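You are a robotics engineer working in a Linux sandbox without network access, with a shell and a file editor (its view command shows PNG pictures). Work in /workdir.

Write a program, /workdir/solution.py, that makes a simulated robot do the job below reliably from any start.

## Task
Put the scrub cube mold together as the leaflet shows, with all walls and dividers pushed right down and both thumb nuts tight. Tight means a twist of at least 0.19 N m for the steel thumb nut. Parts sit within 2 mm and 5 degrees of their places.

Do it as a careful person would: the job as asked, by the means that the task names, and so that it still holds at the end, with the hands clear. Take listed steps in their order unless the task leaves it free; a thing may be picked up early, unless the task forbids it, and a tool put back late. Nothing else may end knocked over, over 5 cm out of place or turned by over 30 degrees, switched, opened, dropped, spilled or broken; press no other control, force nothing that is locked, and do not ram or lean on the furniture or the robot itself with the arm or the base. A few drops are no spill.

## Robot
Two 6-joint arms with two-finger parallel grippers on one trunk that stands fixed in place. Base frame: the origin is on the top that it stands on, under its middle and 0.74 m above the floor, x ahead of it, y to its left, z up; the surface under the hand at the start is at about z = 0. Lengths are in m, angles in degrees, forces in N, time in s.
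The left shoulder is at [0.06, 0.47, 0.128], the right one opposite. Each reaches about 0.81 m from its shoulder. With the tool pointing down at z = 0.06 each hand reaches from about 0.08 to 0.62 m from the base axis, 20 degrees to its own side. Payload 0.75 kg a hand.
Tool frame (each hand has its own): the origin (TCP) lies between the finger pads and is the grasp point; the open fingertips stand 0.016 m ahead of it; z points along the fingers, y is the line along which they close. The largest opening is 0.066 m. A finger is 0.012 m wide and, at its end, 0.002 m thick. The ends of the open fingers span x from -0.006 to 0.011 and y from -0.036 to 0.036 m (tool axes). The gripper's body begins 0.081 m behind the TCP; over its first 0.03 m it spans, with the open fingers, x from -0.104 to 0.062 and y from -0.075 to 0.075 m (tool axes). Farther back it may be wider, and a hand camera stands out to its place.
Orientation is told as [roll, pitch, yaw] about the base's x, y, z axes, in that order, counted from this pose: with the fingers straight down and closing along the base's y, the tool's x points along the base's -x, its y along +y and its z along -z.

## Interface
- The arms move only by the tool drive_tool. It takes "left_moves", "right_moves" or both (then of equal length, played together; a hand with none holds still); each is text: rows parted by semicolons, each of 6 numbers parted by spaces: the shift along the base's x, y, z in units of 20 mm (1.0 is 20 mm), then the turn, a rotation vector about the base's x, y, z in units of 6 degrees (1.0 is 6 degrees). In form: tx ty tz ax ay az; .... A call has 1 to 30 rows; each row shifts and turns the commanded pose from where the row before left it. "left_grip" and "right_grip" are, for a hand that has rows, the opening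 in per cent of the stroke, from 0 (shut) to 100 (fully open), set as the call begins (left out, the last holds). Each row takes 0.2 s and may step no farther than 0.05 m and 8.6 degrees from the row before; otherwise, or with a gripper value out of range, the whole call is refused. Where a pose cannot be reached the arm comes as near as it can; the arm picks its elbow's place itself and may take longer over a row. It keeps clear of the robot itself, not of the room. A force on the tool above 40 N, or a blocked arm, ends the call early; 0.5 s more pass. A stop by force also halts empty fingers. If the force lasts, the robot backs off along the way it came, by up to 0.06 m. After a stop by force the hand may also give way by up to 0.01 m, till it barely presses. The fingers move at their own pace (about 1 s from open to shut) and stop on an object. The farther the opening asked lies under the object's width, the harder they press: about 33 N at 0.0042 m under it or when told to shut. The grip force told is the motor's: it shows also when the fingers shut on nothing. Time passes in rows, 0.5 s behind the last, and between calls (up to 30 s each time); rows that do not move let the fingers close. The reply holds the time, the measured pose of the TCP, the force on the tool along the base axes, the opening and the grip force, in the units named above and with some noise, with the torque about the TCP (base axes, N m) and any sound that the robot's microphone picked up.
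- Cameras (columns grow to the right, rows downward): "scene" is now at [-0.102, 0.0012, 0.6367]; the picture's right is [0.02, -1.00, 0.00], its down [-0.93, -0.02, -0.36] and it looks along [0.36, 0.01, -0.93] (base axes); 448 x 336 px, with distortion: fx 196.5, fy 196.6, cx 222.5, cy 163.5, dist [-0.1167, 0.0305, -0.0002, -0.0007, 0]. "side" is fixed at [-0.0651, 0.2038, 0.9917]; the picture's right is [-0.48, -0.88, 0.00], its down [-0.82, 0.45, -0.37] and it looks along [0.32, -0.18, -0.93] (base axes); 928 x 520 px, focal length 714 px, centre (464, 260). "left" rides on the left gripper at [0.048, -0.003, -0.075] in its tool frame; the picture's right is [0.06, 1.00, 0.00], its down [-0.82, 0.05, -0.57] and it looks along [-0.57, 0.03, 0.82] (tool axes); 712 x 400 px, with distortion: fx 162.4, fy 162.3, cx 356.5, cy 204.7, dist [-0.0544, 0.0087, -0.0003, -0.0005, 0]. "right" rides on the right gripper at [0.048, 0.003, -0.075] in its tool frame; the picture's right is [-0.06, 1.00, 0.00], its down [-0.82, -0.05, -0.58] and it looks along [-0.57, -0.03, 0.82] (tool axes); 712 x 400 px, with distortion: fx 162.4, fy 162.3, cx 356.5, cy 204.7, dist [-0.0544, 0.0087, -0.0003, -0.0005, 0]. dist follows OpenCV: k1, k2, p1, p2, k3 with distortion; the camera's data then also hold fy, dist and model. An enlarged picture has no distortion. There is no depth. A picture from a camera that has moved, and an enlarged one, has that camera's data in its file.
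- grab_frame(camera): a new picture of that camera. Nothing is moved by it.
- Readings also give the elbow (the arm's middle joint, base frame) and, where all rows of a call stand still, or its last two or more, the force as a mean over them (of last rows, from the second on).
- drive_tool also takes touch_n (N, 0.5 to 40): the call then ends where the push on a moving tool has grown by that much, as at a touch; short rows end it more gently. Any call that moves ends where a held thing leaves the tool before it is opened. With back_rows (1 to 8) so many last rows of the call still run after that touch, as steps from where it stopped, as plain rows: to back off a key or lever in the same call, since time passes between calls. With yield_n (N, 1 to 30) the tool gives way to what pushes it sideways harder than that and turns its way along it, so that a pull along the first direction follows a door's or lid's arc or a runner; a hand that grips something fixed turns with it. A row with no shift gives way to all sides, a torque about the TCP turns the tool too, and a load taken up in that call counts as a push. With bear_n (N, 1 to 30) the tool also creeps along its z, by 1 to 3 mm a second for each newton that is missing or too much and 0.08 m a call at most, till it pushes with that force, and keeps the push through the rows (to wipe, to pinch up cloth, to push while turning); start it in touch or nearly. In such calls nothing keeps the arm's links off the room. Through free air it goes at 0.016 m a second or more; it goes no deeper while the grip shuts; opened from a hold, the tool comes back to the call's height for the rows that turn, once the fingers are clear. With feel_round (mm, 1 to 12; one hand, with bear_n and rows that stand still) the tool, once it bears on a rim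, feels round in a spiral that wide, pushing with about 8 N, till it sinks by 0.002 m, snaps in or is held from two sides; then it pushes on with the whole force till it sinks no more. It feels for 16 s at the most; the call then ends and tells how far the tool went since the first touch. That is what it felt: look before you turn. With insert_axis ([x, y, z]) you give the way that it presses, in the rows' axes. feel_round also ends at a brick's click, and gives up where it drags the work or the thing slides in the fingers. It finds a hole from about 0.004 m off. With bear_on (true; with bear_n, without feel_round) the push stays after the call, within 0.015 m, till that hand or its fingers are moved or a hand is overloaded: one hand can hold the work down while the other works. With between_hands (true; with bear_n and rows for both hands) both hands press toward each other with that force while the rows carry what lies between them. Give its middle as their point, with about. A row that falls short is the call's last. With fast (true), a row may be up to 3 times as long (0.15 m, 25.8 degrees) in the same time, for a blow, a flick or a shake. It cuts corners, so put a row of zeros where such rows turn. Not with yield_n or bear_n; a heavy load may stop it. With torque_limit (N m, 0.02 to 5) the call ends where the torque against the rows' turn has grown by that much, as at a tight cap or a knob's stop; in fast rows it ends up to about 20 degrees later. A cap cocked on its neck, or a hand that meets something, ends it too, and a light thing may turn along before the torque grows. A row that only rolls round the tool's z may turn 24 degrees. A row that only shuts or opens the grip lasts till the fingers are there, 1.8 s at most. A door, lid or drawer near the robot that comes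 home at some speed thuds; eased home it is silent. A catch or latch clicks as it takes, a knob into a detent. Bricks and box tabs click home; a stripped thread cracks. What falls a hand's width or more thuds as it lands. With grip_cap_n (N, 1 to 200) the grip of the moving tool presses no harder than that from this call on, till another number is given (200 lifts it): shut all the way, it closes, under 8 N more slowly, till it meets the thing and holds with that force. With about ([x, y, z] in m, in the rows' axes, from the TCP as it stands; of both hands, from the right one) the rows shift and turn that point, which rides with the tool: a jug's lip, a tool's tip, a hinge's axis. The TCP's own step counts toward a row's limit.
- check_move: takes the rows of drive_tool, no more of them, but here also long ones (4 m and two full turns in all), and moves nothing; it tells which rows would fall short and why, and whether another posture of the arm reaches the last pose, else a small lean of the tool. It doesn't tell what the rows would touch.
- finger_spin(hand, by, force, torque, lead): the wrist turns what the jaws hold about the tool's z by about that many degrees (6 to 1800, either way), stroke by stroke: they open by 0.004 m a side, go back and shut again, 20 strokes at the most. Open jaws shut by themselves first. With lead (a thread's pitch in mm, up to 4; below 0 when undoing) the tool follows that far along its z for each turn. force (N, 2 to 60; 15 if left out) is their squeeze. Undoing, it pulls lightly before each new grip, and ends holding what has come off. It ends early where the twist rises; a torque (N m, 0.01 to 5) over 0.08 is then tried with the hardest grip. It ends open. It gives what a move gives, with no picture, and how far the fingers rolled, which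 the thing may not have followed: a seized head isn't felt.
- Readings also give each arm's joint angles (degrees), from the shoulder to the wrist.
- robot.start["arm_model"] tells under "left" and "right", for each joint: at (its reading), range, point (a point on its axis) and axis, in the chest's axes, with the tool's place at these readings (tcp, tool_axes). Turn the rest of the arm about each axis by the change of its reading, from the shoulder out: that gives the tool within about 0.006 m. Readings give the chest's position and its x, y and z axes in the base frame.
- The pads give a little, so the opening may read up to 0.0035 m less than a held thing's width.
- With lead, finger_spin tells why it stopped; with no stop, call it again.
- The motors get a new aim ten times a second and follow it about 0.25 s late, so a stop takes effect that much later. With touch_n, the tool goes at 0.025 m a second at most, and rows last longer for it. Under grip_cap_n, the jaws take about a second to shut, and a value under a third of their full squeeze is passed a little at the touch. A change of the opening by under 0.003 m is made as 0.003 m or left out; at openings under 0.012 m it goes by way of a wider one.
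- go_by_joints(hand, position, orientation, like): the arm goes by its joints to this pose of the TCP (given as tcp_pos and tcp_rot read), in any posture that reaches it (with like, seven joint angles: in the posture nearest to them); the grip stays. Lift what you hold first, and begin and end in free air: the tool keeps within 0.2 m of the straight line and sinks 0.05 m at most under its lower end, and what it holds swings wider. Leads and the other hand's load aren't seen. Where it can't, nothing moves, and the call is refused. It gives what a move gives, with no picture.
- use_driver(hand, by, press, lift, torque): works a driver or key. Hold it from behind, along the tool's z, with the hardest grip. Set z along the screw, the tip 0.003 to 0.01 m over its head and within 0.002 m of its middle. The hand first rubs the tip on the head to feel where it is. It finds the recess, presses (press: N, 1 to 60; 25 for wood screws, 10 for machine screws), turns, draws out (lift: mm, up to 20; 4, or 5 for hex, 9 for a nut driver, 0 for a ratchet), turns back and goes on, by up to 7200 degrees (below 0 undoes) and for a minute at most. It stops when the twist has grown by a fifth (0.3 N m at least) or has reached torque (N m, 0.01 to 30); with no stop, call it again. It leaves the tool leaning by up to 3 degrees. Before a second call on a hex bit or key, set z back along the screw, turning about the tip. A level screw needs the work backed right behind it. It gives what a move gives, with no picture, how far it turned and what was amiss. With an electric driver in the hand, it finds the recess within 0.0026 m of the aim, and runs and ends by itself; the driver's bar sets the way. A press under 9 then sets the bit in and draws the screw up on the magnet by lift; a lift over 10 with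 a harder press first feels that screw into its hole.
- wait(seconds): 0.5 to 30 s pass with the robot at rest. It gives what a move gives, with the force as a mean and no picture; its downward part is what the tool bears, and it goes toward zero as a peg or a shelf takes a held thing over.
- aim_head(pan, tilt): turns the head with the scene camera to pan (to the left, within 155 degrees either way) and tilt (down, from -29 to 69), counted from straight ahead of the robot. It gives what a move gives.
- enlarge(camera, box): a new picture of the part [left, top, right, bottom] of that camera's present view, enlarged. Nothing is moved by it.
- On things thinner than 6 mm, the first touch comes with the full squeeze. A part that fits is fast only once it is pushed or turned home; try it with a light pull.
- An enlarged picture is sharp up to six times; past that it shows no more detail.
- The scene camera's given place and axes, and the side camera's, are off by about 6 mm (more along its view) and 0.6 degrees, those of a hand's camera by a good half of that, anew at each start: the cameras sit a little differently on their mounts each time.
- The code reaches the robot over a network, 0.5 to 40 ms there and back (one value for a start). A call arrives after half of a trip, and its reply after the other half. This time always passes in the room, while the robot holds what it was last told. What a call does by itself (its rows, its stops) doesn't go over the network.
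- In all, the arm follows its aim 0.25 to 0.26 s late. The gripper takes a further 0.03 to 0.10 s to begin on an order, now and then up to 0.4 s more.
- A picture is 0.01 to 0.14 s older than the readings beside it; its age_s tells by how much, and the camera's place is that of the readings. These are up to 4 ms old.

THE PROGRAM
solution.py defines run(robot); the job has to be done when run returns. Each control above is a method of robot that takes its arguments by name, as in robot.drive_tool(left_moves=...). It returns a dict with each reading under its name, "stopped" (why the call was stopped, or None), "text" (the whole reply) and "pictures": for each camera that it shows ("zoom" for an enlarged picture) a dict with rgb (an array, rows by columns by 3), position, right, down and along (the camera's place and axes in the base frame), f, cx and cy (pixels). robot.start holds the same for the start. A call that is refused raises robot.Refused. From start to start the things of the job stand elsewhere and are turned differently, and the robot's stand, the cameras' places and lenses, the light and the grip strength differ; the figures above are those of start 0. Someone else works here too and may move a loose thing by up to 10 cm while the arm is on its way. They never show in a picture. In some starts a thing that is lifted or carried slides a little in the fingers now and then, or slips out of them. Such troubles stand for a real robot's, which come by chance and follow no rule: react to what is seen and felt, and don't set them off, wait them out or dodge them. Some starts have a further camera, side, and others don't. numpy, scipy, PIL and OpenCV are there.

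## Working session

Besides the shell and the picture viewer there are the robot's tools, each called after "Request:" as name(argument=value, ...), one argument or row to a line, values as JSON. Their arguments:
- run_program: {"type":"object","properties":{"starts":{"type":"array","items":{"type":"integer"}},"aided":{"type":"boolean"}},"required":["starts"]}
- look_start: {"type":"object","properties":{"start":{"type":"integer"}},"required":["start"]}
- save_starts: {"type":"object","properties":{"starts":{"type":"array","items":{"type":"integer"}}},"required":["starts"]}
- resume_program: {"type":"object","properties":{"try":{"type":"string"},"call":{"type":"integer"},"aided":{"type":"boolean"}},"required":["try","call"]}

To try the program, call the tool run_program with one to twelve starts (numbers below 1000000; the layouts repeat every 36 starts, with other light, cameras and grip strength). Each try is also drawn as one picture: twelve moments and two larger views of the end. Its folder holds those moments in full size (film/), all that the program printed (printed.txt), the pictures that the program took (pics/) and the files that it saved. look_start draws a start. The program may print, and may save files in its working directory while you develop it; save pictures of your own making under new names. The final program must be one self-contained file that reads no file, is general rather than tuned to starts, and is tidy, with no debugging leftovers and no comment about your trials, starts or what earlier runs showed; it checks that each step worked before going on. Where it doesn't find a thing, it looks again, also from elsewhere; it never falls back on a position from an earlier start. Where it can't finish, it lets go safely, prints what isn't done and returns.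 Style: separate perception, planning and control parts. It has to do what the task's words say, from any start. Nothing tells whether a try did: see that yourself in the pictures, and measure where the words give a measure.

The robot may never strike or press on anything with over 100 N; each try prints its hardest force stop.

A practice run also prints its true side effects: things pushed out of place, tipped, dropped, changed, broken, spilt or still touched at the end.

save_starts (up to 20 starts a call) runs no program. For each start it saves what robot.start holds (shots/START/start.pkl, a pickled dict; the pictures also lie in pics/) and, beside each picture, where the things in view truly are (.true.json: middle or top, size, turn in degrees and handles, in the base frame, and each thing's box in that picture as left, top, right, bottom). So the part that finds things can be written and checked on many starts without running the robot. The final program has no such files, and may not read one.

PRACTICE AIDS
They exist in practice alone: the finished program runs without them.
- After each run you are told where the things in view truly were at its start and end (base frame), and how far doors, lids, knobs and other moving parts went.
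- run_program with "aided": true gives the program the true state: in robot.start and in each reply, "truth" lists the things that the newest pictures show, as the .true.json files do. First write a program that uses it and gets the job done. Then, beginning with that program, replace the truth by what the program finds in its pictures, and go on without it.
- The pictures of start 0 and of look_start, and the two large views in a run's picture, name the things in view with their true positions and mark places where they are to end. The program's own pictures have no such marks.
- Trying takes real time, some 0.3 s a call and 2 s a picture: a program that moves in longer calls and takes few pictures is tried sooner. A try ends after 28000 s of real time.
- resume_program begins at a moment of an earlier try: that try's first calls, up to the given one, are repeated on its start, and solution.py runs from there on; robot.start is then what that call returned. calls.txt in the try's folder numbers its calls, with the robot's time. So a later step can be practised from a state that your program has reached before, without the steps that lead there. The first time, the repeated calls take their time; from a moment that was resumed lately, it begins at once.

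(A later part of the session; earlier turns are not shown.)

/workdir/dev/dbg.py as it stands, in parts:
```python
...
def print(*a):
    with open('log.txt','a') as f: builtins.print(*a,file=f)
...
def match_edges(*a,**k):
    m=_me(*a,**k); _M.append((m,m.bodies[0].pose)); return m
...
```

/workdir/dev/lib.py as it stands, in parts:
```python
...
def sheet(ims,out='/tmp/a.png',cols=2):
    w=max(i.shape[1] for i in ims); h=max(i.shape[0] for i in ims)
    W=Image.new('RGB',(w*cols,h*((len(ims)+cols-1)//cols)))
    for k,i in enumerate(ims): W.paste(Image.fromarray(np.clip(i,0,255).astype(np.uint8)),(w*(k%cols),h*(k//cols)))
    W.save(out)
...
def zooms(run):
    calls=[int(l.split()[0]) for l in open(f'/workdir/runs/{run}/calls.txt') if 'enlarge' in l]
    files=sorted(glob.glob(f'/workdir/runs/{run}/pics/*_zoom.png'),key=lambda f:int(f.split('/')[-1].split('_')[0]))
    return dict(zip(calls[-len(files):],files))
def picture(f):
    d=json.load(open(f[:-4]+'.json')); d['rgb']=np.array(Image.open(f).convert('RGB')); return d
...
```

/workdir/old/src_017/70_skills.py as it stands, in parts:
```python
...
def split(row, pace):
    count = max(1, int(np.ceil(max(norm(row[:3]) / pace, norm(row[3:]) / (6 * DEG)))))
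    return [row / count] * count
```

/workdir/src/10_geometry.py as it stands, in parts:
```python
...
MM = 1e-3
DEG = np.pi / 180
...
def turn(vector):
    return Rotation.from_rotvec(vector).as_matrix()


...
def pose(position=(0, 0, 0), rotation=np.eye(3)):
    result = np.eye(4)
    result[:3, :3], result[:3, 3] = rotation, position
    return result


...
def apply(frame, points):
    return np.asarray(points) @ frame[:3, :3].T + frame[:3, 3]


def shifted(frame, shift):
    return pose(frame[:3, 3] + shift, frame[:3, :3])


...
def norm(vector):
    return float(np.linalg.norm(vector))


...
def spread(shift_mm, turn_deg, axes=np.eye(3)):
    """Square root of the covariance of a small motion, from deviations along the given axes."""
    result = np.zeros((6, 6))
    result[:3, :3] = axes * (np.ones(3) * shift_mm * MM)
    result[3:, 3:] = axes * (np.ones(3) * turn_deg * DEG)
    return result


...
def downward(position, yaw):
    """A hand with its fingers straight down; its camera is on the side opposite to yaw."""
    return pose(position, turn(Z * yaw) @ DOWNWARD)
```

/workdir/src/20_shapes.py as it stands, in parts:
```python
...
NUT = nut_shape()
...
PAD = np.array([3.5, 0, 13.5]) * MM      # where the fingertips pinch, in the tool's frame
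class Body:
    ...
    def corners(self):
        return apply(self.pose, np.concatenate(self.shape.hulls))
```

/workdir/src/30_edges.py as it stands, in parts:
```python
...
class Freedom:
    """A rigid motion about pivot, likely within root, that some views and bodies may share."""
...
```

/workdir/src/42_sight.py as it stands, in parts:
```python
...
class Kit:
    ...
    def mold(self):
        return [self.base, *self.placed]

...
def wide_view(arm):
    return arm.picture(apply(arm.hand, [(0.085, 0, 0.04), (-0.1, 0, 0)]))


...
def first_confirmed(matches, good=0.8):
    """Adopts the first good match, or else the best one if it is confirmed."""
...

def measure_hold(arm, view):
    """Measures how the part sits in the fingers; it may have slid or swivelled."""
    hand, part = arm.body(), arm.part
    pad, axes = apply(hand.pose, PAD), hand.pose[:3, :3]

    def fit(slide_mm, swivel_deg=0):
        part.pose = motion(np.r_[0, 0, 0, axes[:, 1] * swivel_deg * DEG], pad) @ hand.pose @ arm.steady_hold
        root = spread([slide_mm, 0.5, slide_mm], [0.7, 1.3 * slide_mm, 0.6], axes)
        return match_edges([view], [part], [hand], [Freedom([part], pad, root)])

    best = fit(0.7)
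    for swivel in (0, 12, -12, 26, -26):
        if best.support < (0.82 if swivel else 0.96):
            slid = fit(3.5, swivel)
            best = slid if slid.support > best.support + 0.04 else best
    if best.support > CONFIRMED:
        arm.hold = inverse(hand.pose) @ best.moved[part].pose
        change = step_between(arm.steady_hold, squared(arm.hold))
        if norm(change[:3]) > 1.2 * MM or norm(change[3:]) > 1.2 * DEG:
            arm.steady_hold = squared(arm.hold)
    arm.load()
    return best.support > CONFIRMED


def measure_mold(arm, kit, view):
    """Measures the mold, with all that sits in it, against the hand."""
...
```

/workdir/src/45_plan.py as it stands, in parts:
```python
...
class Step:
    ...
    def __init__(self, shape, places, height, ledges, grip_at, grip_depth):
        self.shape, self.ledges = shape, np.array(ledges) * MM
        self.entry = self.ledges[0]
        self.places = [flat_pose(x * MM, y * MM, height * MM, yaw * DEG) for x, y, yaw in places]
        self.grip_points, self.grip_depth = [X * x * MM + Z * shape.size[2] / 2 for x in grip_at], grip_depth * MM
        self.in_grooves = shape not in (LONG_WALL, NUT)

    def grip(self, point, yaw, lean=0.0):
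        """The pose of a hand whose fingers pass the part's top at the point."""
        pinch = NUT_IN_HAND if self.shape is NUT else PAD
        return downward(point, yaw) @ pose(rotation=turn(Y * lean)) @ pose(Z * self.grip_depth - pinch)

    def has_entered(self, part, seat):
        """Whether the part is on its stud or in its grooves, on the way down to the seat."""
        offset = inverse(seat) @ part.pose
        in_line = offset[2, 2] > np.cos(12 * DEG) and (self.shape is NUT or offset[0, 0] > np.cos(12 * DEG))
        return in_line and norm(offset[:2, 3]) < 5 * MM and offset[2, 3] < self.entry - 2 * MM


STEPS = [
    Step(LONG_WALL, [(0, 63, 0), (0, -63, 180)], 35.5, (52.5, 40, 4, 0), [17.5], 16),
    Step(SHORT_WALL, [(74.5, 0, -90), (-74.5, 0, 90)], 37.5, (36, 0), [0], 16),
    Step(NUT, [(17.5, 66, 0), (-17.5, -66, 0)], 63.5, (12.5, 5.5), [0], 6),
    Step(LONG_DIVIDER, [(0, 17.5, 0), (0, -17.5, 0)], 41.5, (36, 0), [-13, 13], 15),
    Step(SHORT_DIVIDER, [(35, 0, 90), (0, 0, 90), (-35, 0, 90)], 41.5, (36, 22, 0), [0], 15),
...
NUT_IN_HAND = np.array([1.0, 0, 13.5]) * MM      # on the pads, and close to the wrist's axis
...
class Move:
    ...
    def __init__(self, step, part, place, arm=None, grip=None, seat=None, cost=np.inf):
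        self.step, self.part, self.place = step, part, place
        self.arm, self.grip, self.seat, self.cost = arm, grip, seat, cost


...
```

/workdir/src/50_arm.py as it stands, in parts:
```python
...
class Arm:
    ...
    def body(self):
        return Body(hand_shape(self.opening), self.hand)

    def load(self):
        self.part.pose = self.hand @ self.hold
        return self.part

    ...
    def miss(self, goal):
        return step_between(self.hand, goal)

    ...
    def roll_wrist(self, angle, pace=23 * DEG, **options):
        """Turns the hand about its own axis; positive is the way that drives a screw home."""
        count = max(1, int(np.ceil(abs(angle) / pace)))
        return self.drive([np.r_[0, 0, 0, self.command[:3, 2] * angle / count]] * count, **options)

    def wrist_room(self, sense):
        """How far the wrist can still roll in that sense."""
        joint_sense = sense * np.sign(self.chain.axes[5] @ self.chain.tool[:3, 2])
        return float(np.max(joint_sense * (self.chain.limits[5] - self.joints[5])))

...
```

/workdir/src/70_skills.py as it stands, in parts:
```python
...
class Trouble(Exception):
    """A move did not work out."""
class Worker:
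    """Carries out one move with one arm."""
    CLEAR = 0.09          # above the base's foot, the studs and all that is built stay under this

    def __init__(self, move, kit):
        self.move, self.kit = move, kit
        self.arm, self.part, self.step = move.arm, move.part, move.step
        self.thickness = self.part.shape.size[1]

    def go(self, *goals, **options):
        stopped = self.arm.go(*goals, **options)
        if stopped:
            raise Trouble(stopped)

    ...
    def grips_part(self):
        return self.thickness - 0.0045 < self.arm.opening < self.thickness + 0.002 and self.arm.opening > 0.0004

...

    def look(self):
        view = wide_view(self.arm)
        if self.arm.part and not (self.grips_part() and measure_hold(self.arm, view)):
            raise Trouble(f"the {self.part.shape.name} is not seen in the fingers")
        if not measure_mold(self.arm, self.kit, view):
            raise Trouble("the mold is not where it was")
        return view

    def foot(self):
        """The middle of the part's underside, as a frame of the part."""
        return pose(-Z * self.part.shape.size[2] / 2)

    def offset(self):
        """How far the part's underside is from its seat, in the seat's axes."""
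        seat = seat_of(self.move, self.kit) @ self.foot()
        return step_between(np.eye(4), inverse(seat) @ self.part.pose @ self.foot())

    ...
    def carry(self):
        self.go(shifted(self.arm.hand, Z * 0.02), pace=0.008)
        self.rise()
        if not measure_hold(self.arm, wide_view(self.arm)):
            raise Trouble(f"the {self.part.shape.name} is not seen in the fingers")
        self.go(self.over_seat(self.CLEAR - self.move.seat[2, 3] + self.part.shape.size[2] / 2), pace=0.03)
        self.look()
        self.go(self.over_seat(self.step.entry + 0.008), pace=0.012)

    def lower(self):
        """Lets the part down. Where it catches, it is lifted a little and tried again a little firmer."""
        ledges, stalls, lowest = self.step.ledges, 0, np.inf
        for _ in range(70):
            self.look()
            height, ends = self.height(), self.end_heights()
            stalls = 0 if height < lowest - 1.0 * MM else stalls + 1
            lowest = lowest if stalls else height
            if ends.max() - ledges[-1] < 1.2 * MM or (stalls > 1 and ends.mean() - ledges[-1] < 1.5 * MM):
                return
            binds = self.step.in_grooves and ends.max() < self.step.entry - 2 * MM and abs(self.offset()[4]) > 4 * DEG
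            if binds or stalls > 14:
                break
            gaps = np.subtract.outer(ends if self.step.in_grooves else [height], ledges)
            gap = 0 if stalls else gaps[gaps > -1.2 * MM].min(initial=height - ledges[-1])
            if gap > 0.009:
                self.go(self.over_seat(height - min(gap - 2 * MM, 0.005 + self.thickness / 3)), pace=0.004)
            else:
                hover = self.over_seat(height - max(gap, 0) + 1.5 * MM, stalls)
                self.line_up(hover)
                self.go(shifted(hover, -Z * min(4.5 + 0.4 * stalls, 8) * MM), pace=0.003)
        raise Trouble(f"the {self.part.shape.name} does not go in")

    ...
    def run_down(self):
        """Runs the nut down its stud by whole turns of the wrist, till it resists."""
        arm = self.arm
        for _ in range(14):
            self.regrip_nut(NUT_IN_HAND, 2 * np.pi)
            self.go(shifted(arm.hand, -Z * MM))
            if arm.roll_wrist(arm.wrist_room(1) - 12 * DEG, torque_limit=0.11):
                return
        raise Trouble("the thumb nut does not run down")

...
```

```bash
cd /workdir && cat > dev/sum.py <<'E'
import sys,glob,re
for f in sorted(glob.glob('/workdir/runs/%s_*/log.txt'%sys.argv[1]),key=lambda f:int(f.split('start')[1].split('/')[0])):
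    out=[]; n=0; ck=0
    def flush():
        global n
        if n: out.append(str(n))
        n=0
    for l in open(f):
        w=l.split()
        if not w: continue
        if l.startswith('== check'): ck=w[2]
        if w[0]=='lowe': n+=1
        if w[0]=='MOVE': flush(); out.append('| '+w[1][0].upper()+w[2][0]+w[3][0]+(':'+w[-1] if w[-1] not in('0','-0') else ''))
        if w[0]=='TIGHT': flush(); out.append('T'+l.split(']')[0].split()[-1])
        if w[0]=='STOP' and 'torque grew' not in l: out.append('<STOP %s %s>'%(w[1],l.split(':',1)[-1].strip()[:40]))
        if w[0] in('TROUBLE','FOUND','DONE','NOT','Not'): flush(); out.append('\n    @%s '%ck+l.strip()[:130])
    print(f.split('/')[3],' '.join(out))
E
python3 dev/sum.py 022
```

```text
022_start1 | Lwl 6 | Lwl 6 | Swl 7 | Swl 7 | Tnl 3 T0.37 | Tnl 3 T0.33 | Ldr:15 8 | Ldr:20 9 | Sdr:15 8 | Sdl:30 23 
    @504 TROUBLE short divider the short divider does not go in hand [305.73  74.65  70.65] 
    @585 FOUND [([0.307, 0.074, 0.051], 0.0, 0), ([0.303, -0.15, 0.031], -90.0, 2)] | Sdl 1 | Sdl:30 8 
    @637 DONE
022_start2 | Lwl 6 | Lwl 7 | Swl 7 | Swl 7 | Tnl <STOP 268 the held thing left the tool; the comman> 3 T0.33 | Tnl 4 T0.28 | Ldr:10 8 | Ldr:15 9 | Sdr:10 12 | Sdl:25 9 | Sdl:30 8 
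    @634 DONE
022_start3 | Lwl 7 | Lwl 7 | Swl 8 | Swl 6 | Tnl 3 T0.32 | Tnl 3 T0.33 | Ldr:10 8 | Ldr:15 10 | Sdr:10 8 | Sdl:25 14 | Sdl:30 9 
    @583 DONE
022_start9 | Lwl 7 | Lwl 6 | Swl 8 | Swl 7 | Tnl 3 T0.34 | Tnl 3 T0.32 | Ldr:10 8 | Ldr:15 7 | Sdr:10 7 | Sdl:25 10 | Sdl:30 9 
    @576 DONE
022_start10 | Lwl 9 | Lwl 13 | Swl 7 | Swl 7 | Tnl 3 T0.35 | Tnl 3 T0.31 | Ldr:25 36 
    @446 TROUBLE long divider the long divider does not go in hand [290.48 114.21  90.47] 
    @572 FOUND [([0.391, -0.1, 0.031], -90.0, 1), ([0.291, 0.133, 0.07], -91.0, 16)]
022_start12 | Lwl 8 | Lwl 7 | Swl 9 | Swl 7 | Tnl 3 T0.33 | Tnl 6 T0.3 | Ldr:10 11 | Ldr:15 7 | Sdr:10 9 | Sdl:25 12 | Sdl:30 7 
    @616 DONE
022_start13 | Lwl 7 | Lwl 9 | Swl 9 | Swl 16 | Tnl 3 T0.33 | Tnl 3 T0.43 | Ldr:10 8 | Ldr:15 8 | Sdr:10 7 | Sdl:25 6 | Sdl:25 30 
    @610 TROUBLE short divider the short divider does not go in hand [250.68 110.64  70.04] 
    @736 FOUND [([0.254, 0.111, 0.051], 1.0, 0)] | Sdl 1 
    @765 DONE
022_start26 | Lwl 6 | Lwl 7 | Swl 7 | Swl 7 | Tnl 3 T0.29 | Tnl 4 T0.38 | Ldr:25 8 | Ldr:30 7 | Sdl:15 29 
    @524 TROUBLE short divider the short divider does not go in hand [310.18 122.83  97.99] 
    @659 FOUND [([0.313, 0.123, 0.078], -1.0, 11), ([0.303, -0.1, 0.031], -90.0, 2), ([0.347, -0.1, 0.031], -90.0, 3)] | Sdl 21 
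    @688 TROUBLE short divider the short divider does not go in hand [313.56 123.58  96.3 ] 
    @767 FOUND [([0.311, 0.123, 0.077], -2.0, 11), ([0.304, -0.101, 0.031], -90.0, 2), ([0.347, -0.101, 0.031], -90.0, 3)] | Sdl 36 
    @796 TROUBLE short divider the short divider does not go in hand [314.59 123.34  95.94] 
    @937 FOUND [([0.311, 0.123, 0.077], -1.0, 11), ([0.304, -0.101, 0.031], -90.0, 2), ([0.347, -0.101, 0.031], -90.0, 3)] | Sdl 19 
    @966 TROUBLE short divider the short divider does not go in hand [311.39 122.83  95.98] 
    @1041 FOUND [([0.309, 0.122, 0.077], -1.0, 11), ([0.304, -0.101, 0.031], -90.0, 2), ([0.347, -0.101, 0.031], -90.0, 3)] | Sdl 28 
    @1070 TROUBLE short divider the short divider does not go in hand [311.79 122.27  95.56] 
    @1185 FOUND [([0.309, 0.123, 0.077], -1.0, 11), ([0.304, -0.101, 0.031], -90.0, 2), ([0.347, -0.101, 0.031], -90.0, 3)]
```

View /workdir/runs/022_start2/film.png

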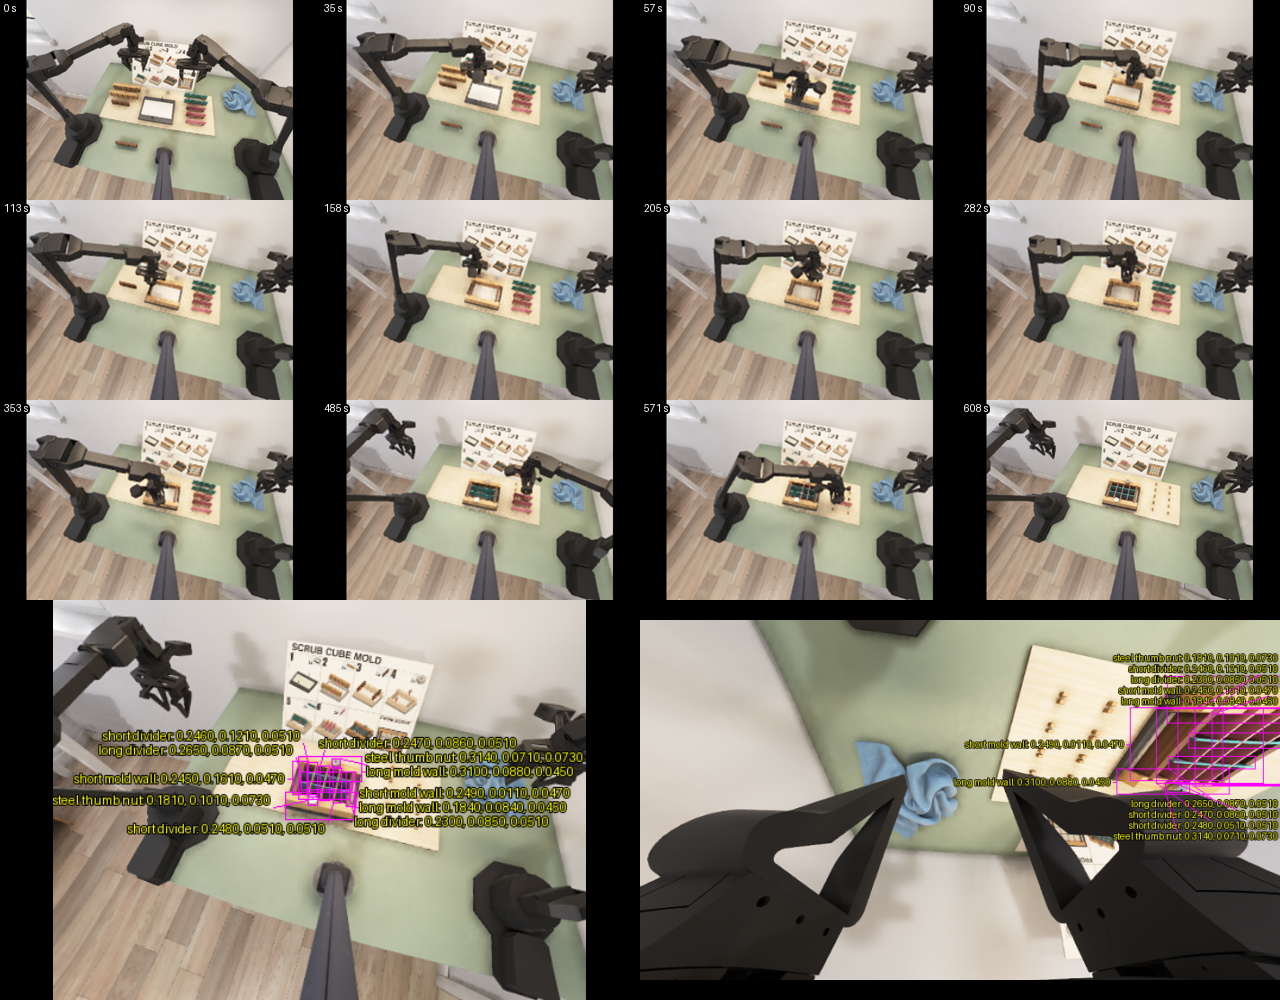

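```bash
cd /workdir && cat > dev/lg.sh <<'E'
#!/bin/bash
# lg.sh run ck lines
grep -B1 -A$3 "checkpoint $2 " /workdir/runs/$1/log.txt | sed -e 's/#0 //g' -e 's/ foot.*//' -e 's/  */ /g' -e 's/\] \[[^]]*\]$/]/' | cut -c1-150
E
chmod +x dev/lg.sh; dev/lg.sh 022_start10 446 18; echo; dev/lg.sh 022_start26 524 16
```

```text
 hold [-3.09 0.10 1.61 | -0.04 -4.90 0.09] w 0.0019 stretch 0.562 [ 65. 40. 55. 14. 59. 146.]
== checkpoint 446 lower t=431
 lowe 0 [ 0.53 0.31 41.79 | 0.14 -1.51 0.19] c447 F10,21,1.1 0.94 0.94 T [ 0. 1.8 -2.6]
 lowe 0 [ 0.34 0.73 35.96 | 0.23 -0.85 0.28] c452 F6,10,9.0 0.96 0.97 T [-0.9 2. -2.9]
 lowe 0 [-1.40 0.89 35.78 | 0.33 -0.20 0.18] c456 F1,3,5.9 0.95 0.96 T [-0.1 1.8 -2.9]
 lowe 1 [ 0.17 1.18 34.92 | 0.04 -0.19 -0.00] c460 F4,6,9.3 #73 0.94 0.96 T [-0.5 2.1 -3.1]
 lowe 2 [ 0.92 0.57 35.02 | 0.13 -1.03 0.47] c465 F7,10,8.2 0.96 #74 0.96 T [-0.7 1.4 -3.2]
 lowe 0 [ 1.58 0.88 31.23 | -0.07 -0.86 0.48] c468 F4,7,9.3 0.97 0.95 T [ 0. 2.1 -2.2]
 lowe 0 [ 1.15 1.01 30.27 | 0.29 0.20 0.24] c470 F8,15,3.6 0.94 0.95 T [-0.3 2.2 -2.5]
 lowe 0 [ 0.98 1.05 30.26 | 0.27 0.24 0.16] c472 F-5,-14,5.1 0.94 0.94 T [-0.4 2. -2.6]
 lowe 1 [-1.48 2.28 30.66 | 0.44 0.45 -0.74] c477 F4,6,6.7 0.94 0.96 T [-0.3 1.6 -2.9]
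 lowe 2 [-1.15 0.32 29.60 | 0.21 -0.60 0.52] c481 F8,16,4.4 #75 0.93 0.95 T [-0.5 1.5 -2.8]
 lowe 3 [-0.50 -0.35 28.35 | 0.06 0.27 -0.28] c486 F2,2,5.9 0.93 #76 0.95 T [ 0.1 1.4 -2.6]
 lowe 0 [-1.79 0.96 27.65 | 0.45 0.78 0.19] c488 F2,3,6.7 0.93 0.95 T [-0.1 2.5 -2.9]
 #77 hold [-0.08 1.08 1.20 | 3.84 0.07 0.49] 0.88 0.92 51
 lowe 1 [-2.91 0.65 26.46 | 0.39 3.75 -0.25] c493 F6,11,6.2 #77 0.92 0.95 T [ 0.1 2.4 -2.3]
 lowe 2 [-0.62 0.97 29.07 | 0.45 -0.37 0.27] c496 F-4,-8,1.9 0.92 0.95 T [-0.2 1.9 -2.3]
 lowe 3 [-0.38 0.18 27.47 | 0.36 0.31 -0.06] c501 F3,6,7.4 0.93 0.96 T [-0.4 2.6 -2.6]
 lowe 4 [-1.28 1.00 26.01 | 0.27 0.40 0.16] c505 F4,7,7.2 #78 0.92 0.95 T [-0.1 2.7 -2.3]
 lowe 0 [-1.22 0.62 22.36 | -0.15 0.52 0.10] c507 F5,9,7.7 0.92 #79 0.94 T [-0.1 2.8 -1.5]

 hold [-1.35 -0.05 1.32 | -0.01 -0.49 -0.02] w 0.002 stretch 0.441 [ 61. 12. 98. -16. 65. -116.]
== checkpoint 524 lower t=502
 lowe 0 [ 1.34 0.38 44.33 | 0.26 1.79 -0.13] c525 F1,-0,4.0 0.95 0.90 T [ 0.4 0. -0.4]
 lowe 0 [ 0.74 -0.95 35.45 | -0.02 1.63 -0.06] c530 F-2,0,8.2 0.91 0.90 T [-0.1 0.4 0.2]
 lowe 0 [ 0.87 -1.35 34.79 | 0.04 1.27 -0.43] c535 F-2,1,10.6 0.98 0.90 T [-0. 0.9 -0.1]
 lowe 1 [ 0.85 -0.84 34.38 | -0.17 1.05 -0.43] c540 F-1,-2,6.3 0.99 #88 0.91 T [-0.4 0.3 0.4]
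 lowe 2 [ 3.05 -1.08 34.17 | -0.07 1.11 -0.03] c545 F1,-2,8.6 #89 1.00 0.90 T [0.6 0.4 0.8]
 #90 hold [ 1.08 -0.06 -1.07 | 0.08 -2.72 -0.12] 0.95 1.00 21
 lowe 0 [ 4.14 -0.72 32.18 | -0.04 -1.48 -0.47] c550 F-1,0,6.9 #90 1.00 0.89 T [-0.4 0.1 1.6]
 #91 hold [-0.45 -0.03 1.19 | 0.03 2.13 0.01] 0.91 1.00 18
 lowe 1 [ 0.47 -1.29 34.74 | -0.24 3.42 -0.36] c555 F-2,0,11.6 #91 1.00 0.91 T [ 0.5 0.4 -0.1]
 lowe 2 [ 1.79 -1.23 34.96 | -0.15 1.52 -0.04] c560 F3,-4,6.5 0.95 0.91 T [-0.2 0.5 0.8]
 lowe 3 [ 1.44 -1.05 34.62 | -0.29 1.55 -0.49] c564 F-1,0,6.9 0.99 0.90 T [ 0.2 0.3 -0. ]
 lowe 4 [ 0.39 -1.27 34.09 | -0.19 1.34 -0.12] c569 F-0,-0,8.7 0.98 #92 0.92 T [-0.1 0.5 0.6]
 lowe 5 [ 3.35 -0.97 34.22 | -0.11 1.23 0.41] c574 F-0,-1,8.4 #93 0.99 0.91 T [0.2 0.5 0.7]
 lowe 6 [ 2.95 -0.79 32.55 | -0.31 1.22 -0.67] c579 F-1,-0,8.6 0.99 0.91 T [0.6 0.2 0.3]
 lowe 0 [ 2.96 -1.16 30.01 | -0.18 0.05 -0.47] c581 F2,-3,5.0 0.97 0.91 T [0.1 0.6 0.6]
 lowe 0 [ 1.56 -1.61 25.21 | -0.39 -0.33 -0.78] c586 F-2,-0,16.7 0.91 0.91 T [1.6 1.2 0.5]
```

```bash
cd /workdir && dev/lg.sh 022_start1 504 12; echo; dev/lg.sh 022_start13 610 20; echo; grep -B6 -A8 "STOP 268" runs/022_start2/log.txt | cut -c1-130
```

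```text
 hold [ 0.98 -0.19 -0.99 | 0.10 -0.01 -0.14] w 0.0017 stretch 0.451 [ 71. 17. 95. -34. 60. -97.]
== checkpoint 504 lower t=492
 lowe 0 [-0.29 0.36 44.14 | 0.25 1.58 -0.11] c505 F1,-1,3.5 #88 1.00 0.96 T [-0.4 -0.2 0.1]
 lowe 0 [ 0.02 0.10 34.62 | 0.21 1.60 0.24] c508 F1,-1,4.6 1.00 #89 0.97 T [-0.7 -0.7 -0.4]
 lowe 0 [-0.13 0.01 31.92 | 0.14 1.56 -0.04] c511 F0,-1,4.3 1.00 0.95 T [-0.5 -0.6 0.1]
 lowe 0 [ 0.23 0.11 21.16 | 0.08 -0.07 -0.16] c514 F-0,-0,5.0 1.00 0.94 T [-0.5 -0.9 0.1]
 lowe 0 [-0.24 0.06 17.85 | -0.20 0.20 -0.03] c518 F1,-1,3.7 1.00 0.95 T [ 0.1 -1.1 -0.9]
 lowe 0 [-0.03 0.37 12.33 | -0.12 -0.19 -0.09] c520 F1,-1,3.1 1.00 0.95 T [-0. 0. -0.4]
 lowe 0 [ 0.23 -0.02 6.28 | 0.02 -0.19 -0.17] c522 F-1,-2,4.0 #90 1.00 0.95 T [-0.2 -0.5 -0.2]
 lowe 0 [ 0.30 -0.19 2.23 | 0.07 -0.31 -0.18] c525 F-3,-0,15.3 0.98 #91 0.94 T [-0.4 -0.5 -0.3]
 lowe 0 [ 0.26 -0.12 1.96 | 0.05 -0.22 -0.17] c528 F-2,-2,14.2 0.99 0.95 T [-0.4 -0.5 -0.1]
 lowe 1 [-0.16 -0.06 2.29 | -0.11 0.32 -0.19] c531 F-1,-2,11.2 0.99 0.94 T [-0.1 -0.6 0.1]
 lowe 2 [ 0.21 -0.24 2.21 | 0.09 -0.35 -0.19] c534 F-2,0,12.7 0.99 0.95 T [-0.2 -0.3 -0.2]
 lowe 3 [ 0.30 0.02 2.14 | -0.07 -0.17 -0.23] c537 F-3,1,9.9 0.99 0.94 T [-0.2 -0.7 -0.2]

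 hold [ 1.95 -0.18 -2.13 | -0.09 0.26 -0.04] w 0.0022 stretch 0.409 [ 72. 8. 106. -22. 61. -96.]
== checkpoint 610 lower t=579
 lowe 0 [-0.95 -0.37 44.62 | -0.08 1.70 -0.12] c611 F-1,-1,3.9 0.98 0.92 T [-1. 0. -0.8]
 lowe 0 [-0.77 0.51 34.40 | -0.44 1.39 -0.28] c615 F-1,-2,4.8 1.00 0.93 T [-0.2 0.2 -0.7]
 lowe 0 [ 0.55 -0.48 33.53 | -0.39 1.42 0.20] c620 F-2,3,7.0 0.96 0.93 T [-0.4 0.6 -1. ]
 lowe 1 [ 0.77 -0.46 34.36 | -0.44 1.06 -0.05] c625 F-1,-0,11.2 #109 0.90 0.93 T [-0.5 0.6 -1. ]
 lowe 2 [ 0.30 -3.16 36.09 | -0.65 0.75 -0.23] c630 F-2,-2,12.2 0.91 #110 0.93 T [-0.3 0.1 -0.5]
 lowe 3 [ 0.32 0.40 31.95 | -0.39 1.89 -0.05] c633 F-1,1,1.7 1.00 0.93 T [-0.3 0.7 -0.2]
 lowe 4 [-0.05 -0.61 34.21 | -0.30 1.09 0.08] c637 F-1,-1,15.6 0.96 0.93 T [-1. 0.7 -0.7]
 lowe 5 [ 1.53 -0.78 35.07 | -0.24 1.19 0.19] c642 F-3,-0,15.4 0.93 0.94 T [-0.3 0.8 -0.6]
 lowe 6 [-0.75 0.25 30.78 | -0.59 1.48 -0.26] c647 F-1,-2,4.1 0.99 0.94 T [-0.4 -0.3 -0.3]
 lowe 0 [-0.07 -0.20 22.25 | -0.34 0.19 0.08] c652 F-0,0,5.4 #111 0.95 0.91 T [-0.7 0.3 -0.5]
 lowe 0 [-0.33 0.15 18.54 | -0.58 0.01 -0.18] c657 F0,-1,4.3 1.00 #112 0.93 T [-0.1 -0.1 0.2]
 lowe 0 [-0.07 -0.44 14.36 | -0.35 0.15 0.12] c659 F-2,3,6.3 0.96 0.94 T [-0.6 0.5 -1.1]
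 lowe 0 [-0.66 0.13 9.18 | -0.77 0.14 -0.12] c661 F1,-2,4.7 1.00 0.92 T [-0.9 -0.1 -0.8]
 lowe 0 [-0.28 0.39 4.15 | -0.18 -0.18 -0.09] c663 F-2,6,2.0 1.00 0.93 T [-0.1 -0.3 -0.6]
 lowe 0 [-0.05 -0.29 2.36 | -0.27 -0.23 -0.02] c668 F-2,-2,15.3 0.99 0.92 T [-0.1 0.5 -1. ]
 lowe 0 [ 0.14 -0.21 2.04 | -0.29 -0.16 -0.01] c672 F-2,-0,17.4 #113 1.00 0.92 T [-0.3 0.4 -0.7]
 lowe 1 [-0.19 -0.09 2.02 | -0.59 0.38 -0.07] c675 F-1,0,11.3 1.00 #114 0.92 T [-0.2 0.5 -0.5]
 lowe 2 [-0.05 -0.02 2.17 | -0.09 0.02 -0.01] c680 F-3,6,11.7 0.97 0.92 T [-0.5 0.5 -0.7]
 lowe 3 [ 0.04 -0.20 2.03 | -0.26 0.22 -0.04] c685 F-3,-1,15.3 1.00 0.93 T [-0.7 0.7 -0.6]
 lowe 4 [-0.21 -0.08 2.24 | -0.31 0.08 -0.03] c689 F-1,-0,14.0 0.99 0.93 T [-0.3 0.3 -0.5]

    nut_   [ 0.56 -0.58  3.32 |  0.29  0.19 -0.20] c249 F4,-5,1.1 #0 0.98 #0 0.98 T [ 0.6  0.5 -1.6] [-1.6 -0.9] foot 67
      hand [ 0.07 -0.22 18.31] [ 0.08 -0.38] base [256.23  75.78   9.47] -89.3
    nut_   [ 0.16  0.19  2.52 |  0.12  0.15 -0.11] c257 F0,-2,-1.4 #0 0.98 #0 0.98 T [ 0.6 -0.2 -1.7] [-1.7 -1. ] foot 66
      hand [-0.13  0.04 15.95] [ 0.38 -0.01] base [256.15  75.49   9.4 ] -89.2
    nut_   [ 0.81 -1.07  1.43 |  0.32  0.23  0.00] c264 F-0,-1,-0.1 #0 0.98 #0 0.98 T [ 0.6  1.  -0.6] [-0.6  0. ] foot 66
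      hand [-0.33  0.35 16.63] [-0.1   0.36] base [256.16  76.73   9.42] -89.2
   STOP 268 drive_tool stopped in row 15 (left hand): the held thing left the tool; the commanded pose is now the measured one
  #44 mold  [-7.13  5.67 -0.19 |  0.04 -0.06  3.01] 0.69 0.92 187
    nut_   [10.10 -5.41  1.33 |  0.11 -0.00 -3.01] c272 F1,-1,-1.4 #0 0.98 #44 0.92 T [-5.4  9.7 -0.7] [-0.7 -0. ] foot 65
      hand [18.62 -5.26 16.41] [ 0.77 -0.85] base [248.77  82.72   8.81] -86.2
    nut_   [-0.16 -1.19 -0.40 | -0.05  0.24 -0.33] c300 F-3,4,-2.3 #0 0.98 #46 0.96 T [1.2 0.3 0.1] [0.1 0.8] foot 65
      hand [-4.85  1.72 14.38] [ 0.41 -0.05] base [249.55  83.26   9.53] -85.9
   STOP 304 drive_tool stopped in row 3 (left hand): the torque grew by the amount asked; the commanded pose is now the measured o
    nut_   [-0.32  0.29 -0.15 |  0.24  0.22  0.22] c308 F-1,2,-0.9 #0 0.98 #0 0.96 T [ 0.5 -0.7  0. ] [0.  0.7] foot 65
      hand [ 0.03  2.25 15.44] [ 0.31 -0.11] base [249.83  83.06   9.41] -86.1
```

```bash
cd /workdir && grep -A60 "checkpoint 524 " runs/022_start26/log.txt | sed -e 's/#0 //g' -e 's/ foot.*//' -e 's/  */ /g' -e 's/\] \[[^]]*\]$/]/' | sed -n 17,32p | cut -c1-130; python3 - <<'E'
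exec(open('/workdir/dev/lib.py').read())
z=zooms('022_start26'); print([k for k in z if 580<k<700])
k=max(k for k in z if k<679)
sheet([picture(z[n])['rgb'] for n in (525,535,586,k)],'/tmp/a.png')
E
```

```text
 lowe 0 [ 1.56 -1.61 25.21 | -0.39 -0.33 -0.78] c586 F-2,-0,16.7 0.91 0.91 T [1.6 1.2 0.5]
 #94 hold [ 0.04 -0.05 -0.15 | 0.22 -3.47 -0.43] 0.92 0.97 21
 lowe 0 [ 3.59 -1.04 25.20 | -0.05 -3.67 -0.06] c591 F-2,0,16.7 #94 0.97 0.90 T [0.8 0.8 0.5]
 lowe 1 [ 1.57 -0.71 27.09 | -0.20 -0.18 0.09] c596 F0,-2,7.3 0.98 #95 0.90 T [1.6 0.3 0.5]
 lowe 2 [ 2.38 -0.93 26.72 | 0.08 -0.27 0.15] c601 F-1,1,9.7 #96 0.96 0.90 T [1.6 0.6 1.2]
 #97 hold [-0.08 -0.03 0.06 | 0.12 -2.19 -0.22] 0.90 0.98 21
 lowe 3 [ 4.27 -1.05 26.39 | -0.30 -2.38 -0.40] c606 F1,-2,9.2 #97 0.98 0.91 T [1.4 0.4 0.4]
 lowe 4 [ 2.25 -0.79 26.62 | -0.04 -0.30 -0.13] c611 F1,-2,7.7 0.96 0.90 T [2. 0.3 0.3]
 lowe 5 [ 1.46 -0.93 25.61 | -0.17 -0.03 0.30] c616 F-1,-1,14.5 0.95 0.91 T [2.7 0.3 0.2]
 lowe 6 [ 1.30 -0.34 25.50 | -0.20 -0.08 -0.71] c620 F-1,-2,15.5 0.93 0.92 T [2.9 0.7 0.4]
 lowe 7 [ 1.78 -0.75 25.60 | 0.09 0.01 0.84] c625 F-1,-0,14.9 0.93 #98 0.91 T [2.4 0.4 0.2]
 lowe 8 [ 1.61 -0.76 25.51 | -0.36 -0.21 -0.21] c630 F-1,1,15.7 #99 0.87 0.91 T [2.6 1. 0.2]
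 lowe 9 [ 0.34 -0.78 25.26 | -0.41 -0.05 -0.41] c635 F-1,-1,17.6 0.92 0.91 T [2.9 0.3 0.8]
 lowe 10 [ 1.03 -0.63 25.47 | 0.37 0.25 0.83] c639 F-3,2,16.8 0.91 0.91 T [2.8 0.4 0.6]
 lowe 11 [ 2.56 -0.69 25.63 | -0.44 -0.19 -1.16] c644 F-1,-3,16.5 0.90 0.90 T [2.4 1.3 1.2]
 lowe 12 [ 0.33 -1.00 25.18 | -0.23 -0.08 0.27] c649 F-2,0,15.9 0.90 0.91 T [2.5 0.7 0.7]
[581, 586, 591, 596, 601, 606, 611, 616, 620, 625, 630, 635, 639, 644, 649, 654, 659, 660, 666, 667, 668, 669, 670, 673, 674, 675, 676, 677, 678, 679, 680, 683, 685, 687, 689, 694, 697]
```

View /tmp/a.png

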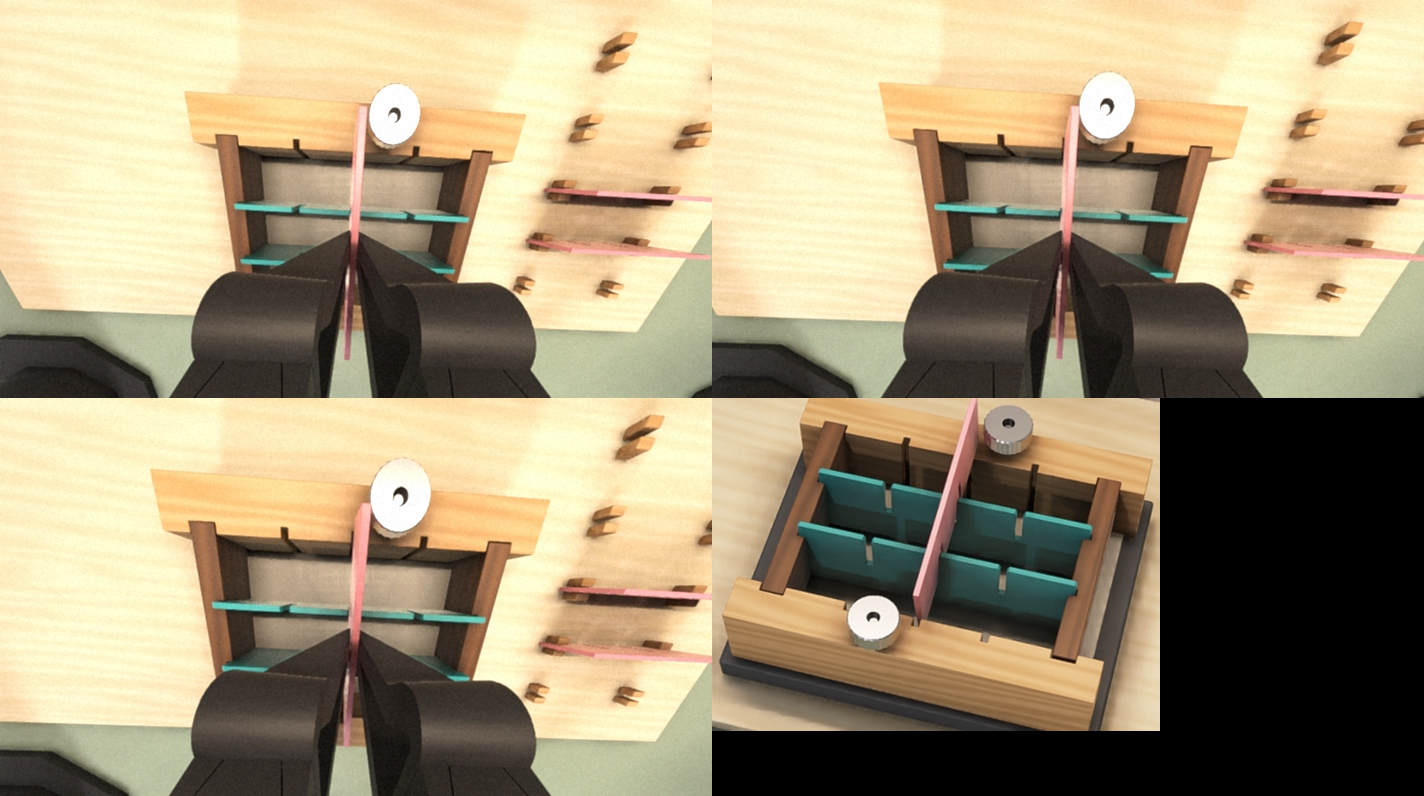

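```bash
cd /workdir && python3 - <<'E'
p='src/42_sight.py'; s=open(p).read()
s=s.replace('''def measure_hold(arm, view):
    """Measures how the part sits in the fingers; it may have slid or swivelled."""
    hand, part = arm.body(), arm.part
''','''def side_views(watcher, arm, kit):
    """The other hand's view of the held part over the mold, if the mold confirms where that camera is."""
    view = watcher.picture(np.concatenate([kit.base.corners(), arm.load().corners()]), 6)
    others = kit.loose + [arm.body(), watcher.body()]
    matches = (match_edges([view], kit.mold(), others, [Freedom([view], kit.base.centre, spread(shift, 0.4))])
               for shift in (3, 8))
    return [view] if first_confirmed(matches) else []


def measure_hold(arm, kit, views):
    """Measures how the part sits in the fingers; it may have slid or swivelled."""
    hand, part = arm.body(), arm.part
''')
s=s.replace("return match_edges([view], [part], [hand], [Freedom([part], pad, root)])","return match_edges(views, [part], [hand, *kit.placed], [Freedom([part], pad, root)])")
open(p,'w').write(s)

p='src/45_plan.py'; s=open(p).read()
s=s.replace('''        """The pose of a hand whose fingers pass the part's top at the point."""
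        pinch = NUT_IN_HAND if self.shape is NUT else PAD
        return downward(point, yaw) @ pose(rotation=turn(Y * lean)) @ pose(Z * self.grip_depth - pinch)
''','''        """The pose of a hand whose tapering fingers pass the part's top evenly about the point."""
        pinch = NUT_IN_HAND if self.shape is NUT else PAD
        return downward(point, yaw) @ pose(X * 0.007 * lean, turn(Y * lean)) @ pose(Z * self.grip_depth - pinch)
''')
s=s.replace('''        return in_line and norm(offset[:2, 3]) < 5 * MM and offset[2, 3] < self.entry - 2 * MM
''','''        higher_end = offset[2, 3] + abs(offset[2, 0]) * self.shape.size[0] / 2
        return in_line and norm(offset[:2, 3]) < 5 * MM and higher_end < self.entry - 3 * MM
''')
open(p,'w').write(s)

p='src/70_skills.py'; s=open(p).read()
s=s.replace('''    """Carries out one move with one arm."""''','''    """Carries out one move with one arm, while the other arm's camera watches."""''')
s=s.replace('''    def __init__(self, move, kit):
        self.move, self.kit = move, kit
''','''    def __init__(self, move, kit, watcher):
        self.move, self.kit, self.watcher = move, kit, watcher
''')
a=s.index('    def look(self):'); b=s.index('    def foot(')
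s=s[:a]+'''    def check_hold(self, views):
        if not (self.grips_part() and measure_hold(self.arm, self.kit, views)):
            raise Trouble(f"the {self.part.shape.name} is not seen in the fingers")

    def look(self):
        """Measures the mold and the held part. A hand sees a thin part only edge on, so the other one helps."""
        arm, view = self.arm, wide_view(self.arm)
        if arm.part:
            arm.load()
        if not measure_mold(arm, self.kit, view):
            raise Trouble("the mold is not where it was")
        if arm.part:
            self.check_hold([view] + (side_views(self.watcher, arm, self.kit) if self.thickness < 0.005 else []))
        return view

'''+s[b:]
s=s.replace('''        if not measure_hold(self.arm, wide_view(self.arm)):
            raise Trouble(f"the {self.part.shape.name} is not seen in the fingers")
''','''        self.check_hold([wide_view(self.arm)])
''')
s=s.replace("(stalls > 1 and ends.mean() - ledges[-1] < 1.5 * MM)","ends.mean() - ledges[-1] < min(0.7 * stalls, 2.5) * MM")
s=s.replace('''            self.go(shifted(arm.hand, -Z * MM))
            if arm.roll_wrist(arm.wrist_room(1) - 12 * DEG, torque_limit=0.11):''','''            self.go(shifted(arm.hand, -Z * MM))
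            pace = (23 if self.offset()[2] > 2 * MM else 6) * DEG
            if arm.roll_wrist(arm.wrist_room(1) - 12 * DEG, pace, torque_limit=0.11):''')
open(p,'w').write(s)
E
python3 - <<'E'
exec(open('/workdir/dev/lib.py').read())
for lean in (-30,0,15,30):
    g=STEPS[4].grip(STEPS[4].grip_points[0],0,lean*DEG)
    P=apply(g,np.array([(13.1,0,-4.5),(9,0,16.5),(-1.9,0,16.5),(-12.1,0,-13.5)])*MM)/MM
    f=lambda a,b:a[0]+(22-a[2])/(b[2]-a[2])*(b[0]-a[0])
    print(lean,f(P[0],P[1]),f(P[2],P[3]),apply(g,PAD)/MM)
E
grep -h -B3 "torque grew" runs/022_*/log.txt | grep -v hand\ \\[ | awk '/nut_/{h=$0; sub(/\|.*/,"",h)} /STOP/{print h, $7}' | sed 's/  */ /g'
```

```text
-30 -8.06595270042331 14.784609889313918 [11.17  0.    9.01]
0 -9.014285714285716 11.520000000000003 [0. 0. 7.]
15 -10.700933738571733 11.28921896344169 [-5.71  0.    7.51]
30 -13.019560357641925 12.88592859798808 [-11.17   0.     9.01]
 nut_ [-0.07 -0.24 2.61 13
 nut_ [ 0.02 -0.03 2.72 12
 nut_ [-0.30 -0.19 1.71 13
 nut_ [ 0.68 0.47 1.60 12
 nut_ [ 0.17 -0.13 2.43 12
 nut_ [-0.13 0.23 2.37 12
 nut_ [ 0.90 0.26 0.87 12
 nut_ [ 0.17 -0.19 2.08 14
 nut_ [-0.16 -1.19 -0.40 3
 nut_ [-0.11 0.62 2.19 14
 nut_ [ 0.43 -0.20 2.60 13
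 nut_ [-0.00 0.43 0.61 2
 nut_ [ 0.14 0.06 2.41 10
 nut_ [ 0.07 0.31 2.07 13
 nut_ [ 0.15 0.42 1.96 12
 nut_ [-0.04 -0.29 1.88 13
 nut_ [-0.04 -0.32 2.86 13
```

```bash
cd /workdir && sed -i 's/pace = (23 if self.offset()\[2\] > 2 \* MM else 6) \* DEG/pace = (23 if self.offset()[2] > 3.2 * MM else 12) * DEG/' src/70_skills.py && python3 - <<'E'
exec(open('/workdir/dev/lib.py').read())
for f in sorted(glob.glob('/workdir/runs/022_*/miss.pkl')):
    M=pickle.load(open(f,'rb')); t=np.array([m[8][2] for m in M if m[1]=='left' and m[0] in('take','carry','rise','line_up') and m[2] in (None,'thumb nut') and abs(m[4][3])<0.1]); print(f[14:26],np.percentile(t,[2,16,50,84,98]), np.array([m[8][2] for m in M if m[0]=='twist_tight'][:22]))
z=zooms('022_start2'); k=sorted(z)[:9]
sheet([picture(z[n])['rgb'] for n in k],'/tmp/a.png',3)
E
```

```text
022_start1/m [-0.06 -0.03  0.01  0.05  0.06] [0.15 0.17 0.16 0.2  0.29 0.37 0.32 0.33]
022_start10/ [-0.06 -0.04  0.    0.04  0.1 ] [0.08 0.16 0.17 0.17 0.29 0.25 0.35 0.19 0.19 0.23 0.19 0.18 0.22 0.29 0.31]
022_start12/ [-0.08 -0.03  0.01  0.04  0.07] [0.14 0.12 0.15 0.17 0.12 0.19 0.18 0.18 0.22 0.25 0.18 0.23 0.22 0.27 0.33 0.25 0.32 0.3 ]
022_start13/ [-0.08 -0.04 -0.01  0.02  0.05] [0.11 0.2  0.25 0.28 0.33 0.18 0.21 0.26 0.43]
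022_start2/m [-0.06 -0.04  0.    0.05  0.08] [ 0.31  0.27  0.27  0.31  0.18  0.27  0.18  0.21  0.22  0.23  0.18  0.17  0.19  0.16  0.16  0.12  0.17  0.11  0.1  -0.03  0.14  0.15]
022_start26/ [-0.05 -0.02  0.01  0.04  0.07] [0.29 0.26 0.26 0.18 0.24 0.23 0.19 0.25 0.2  0.11 0.07 0.13 0.14 0.12 0.07 0.02 0.04 0.08 0.11 0.18 0.18 0.18]
022_start3/m [-0.06 -0.03  0.    0.03  0.04] [0.17 0.26 0.32 0.32 0.19 0.19 0.23 0.31 0.26 0.33]
022_start9/m [-0.07 -0.03 -0.01  0.02  0.05] [0.11 0.18 0.25 0.22 0.31 0.34 0.2  0.33 0.32]
```

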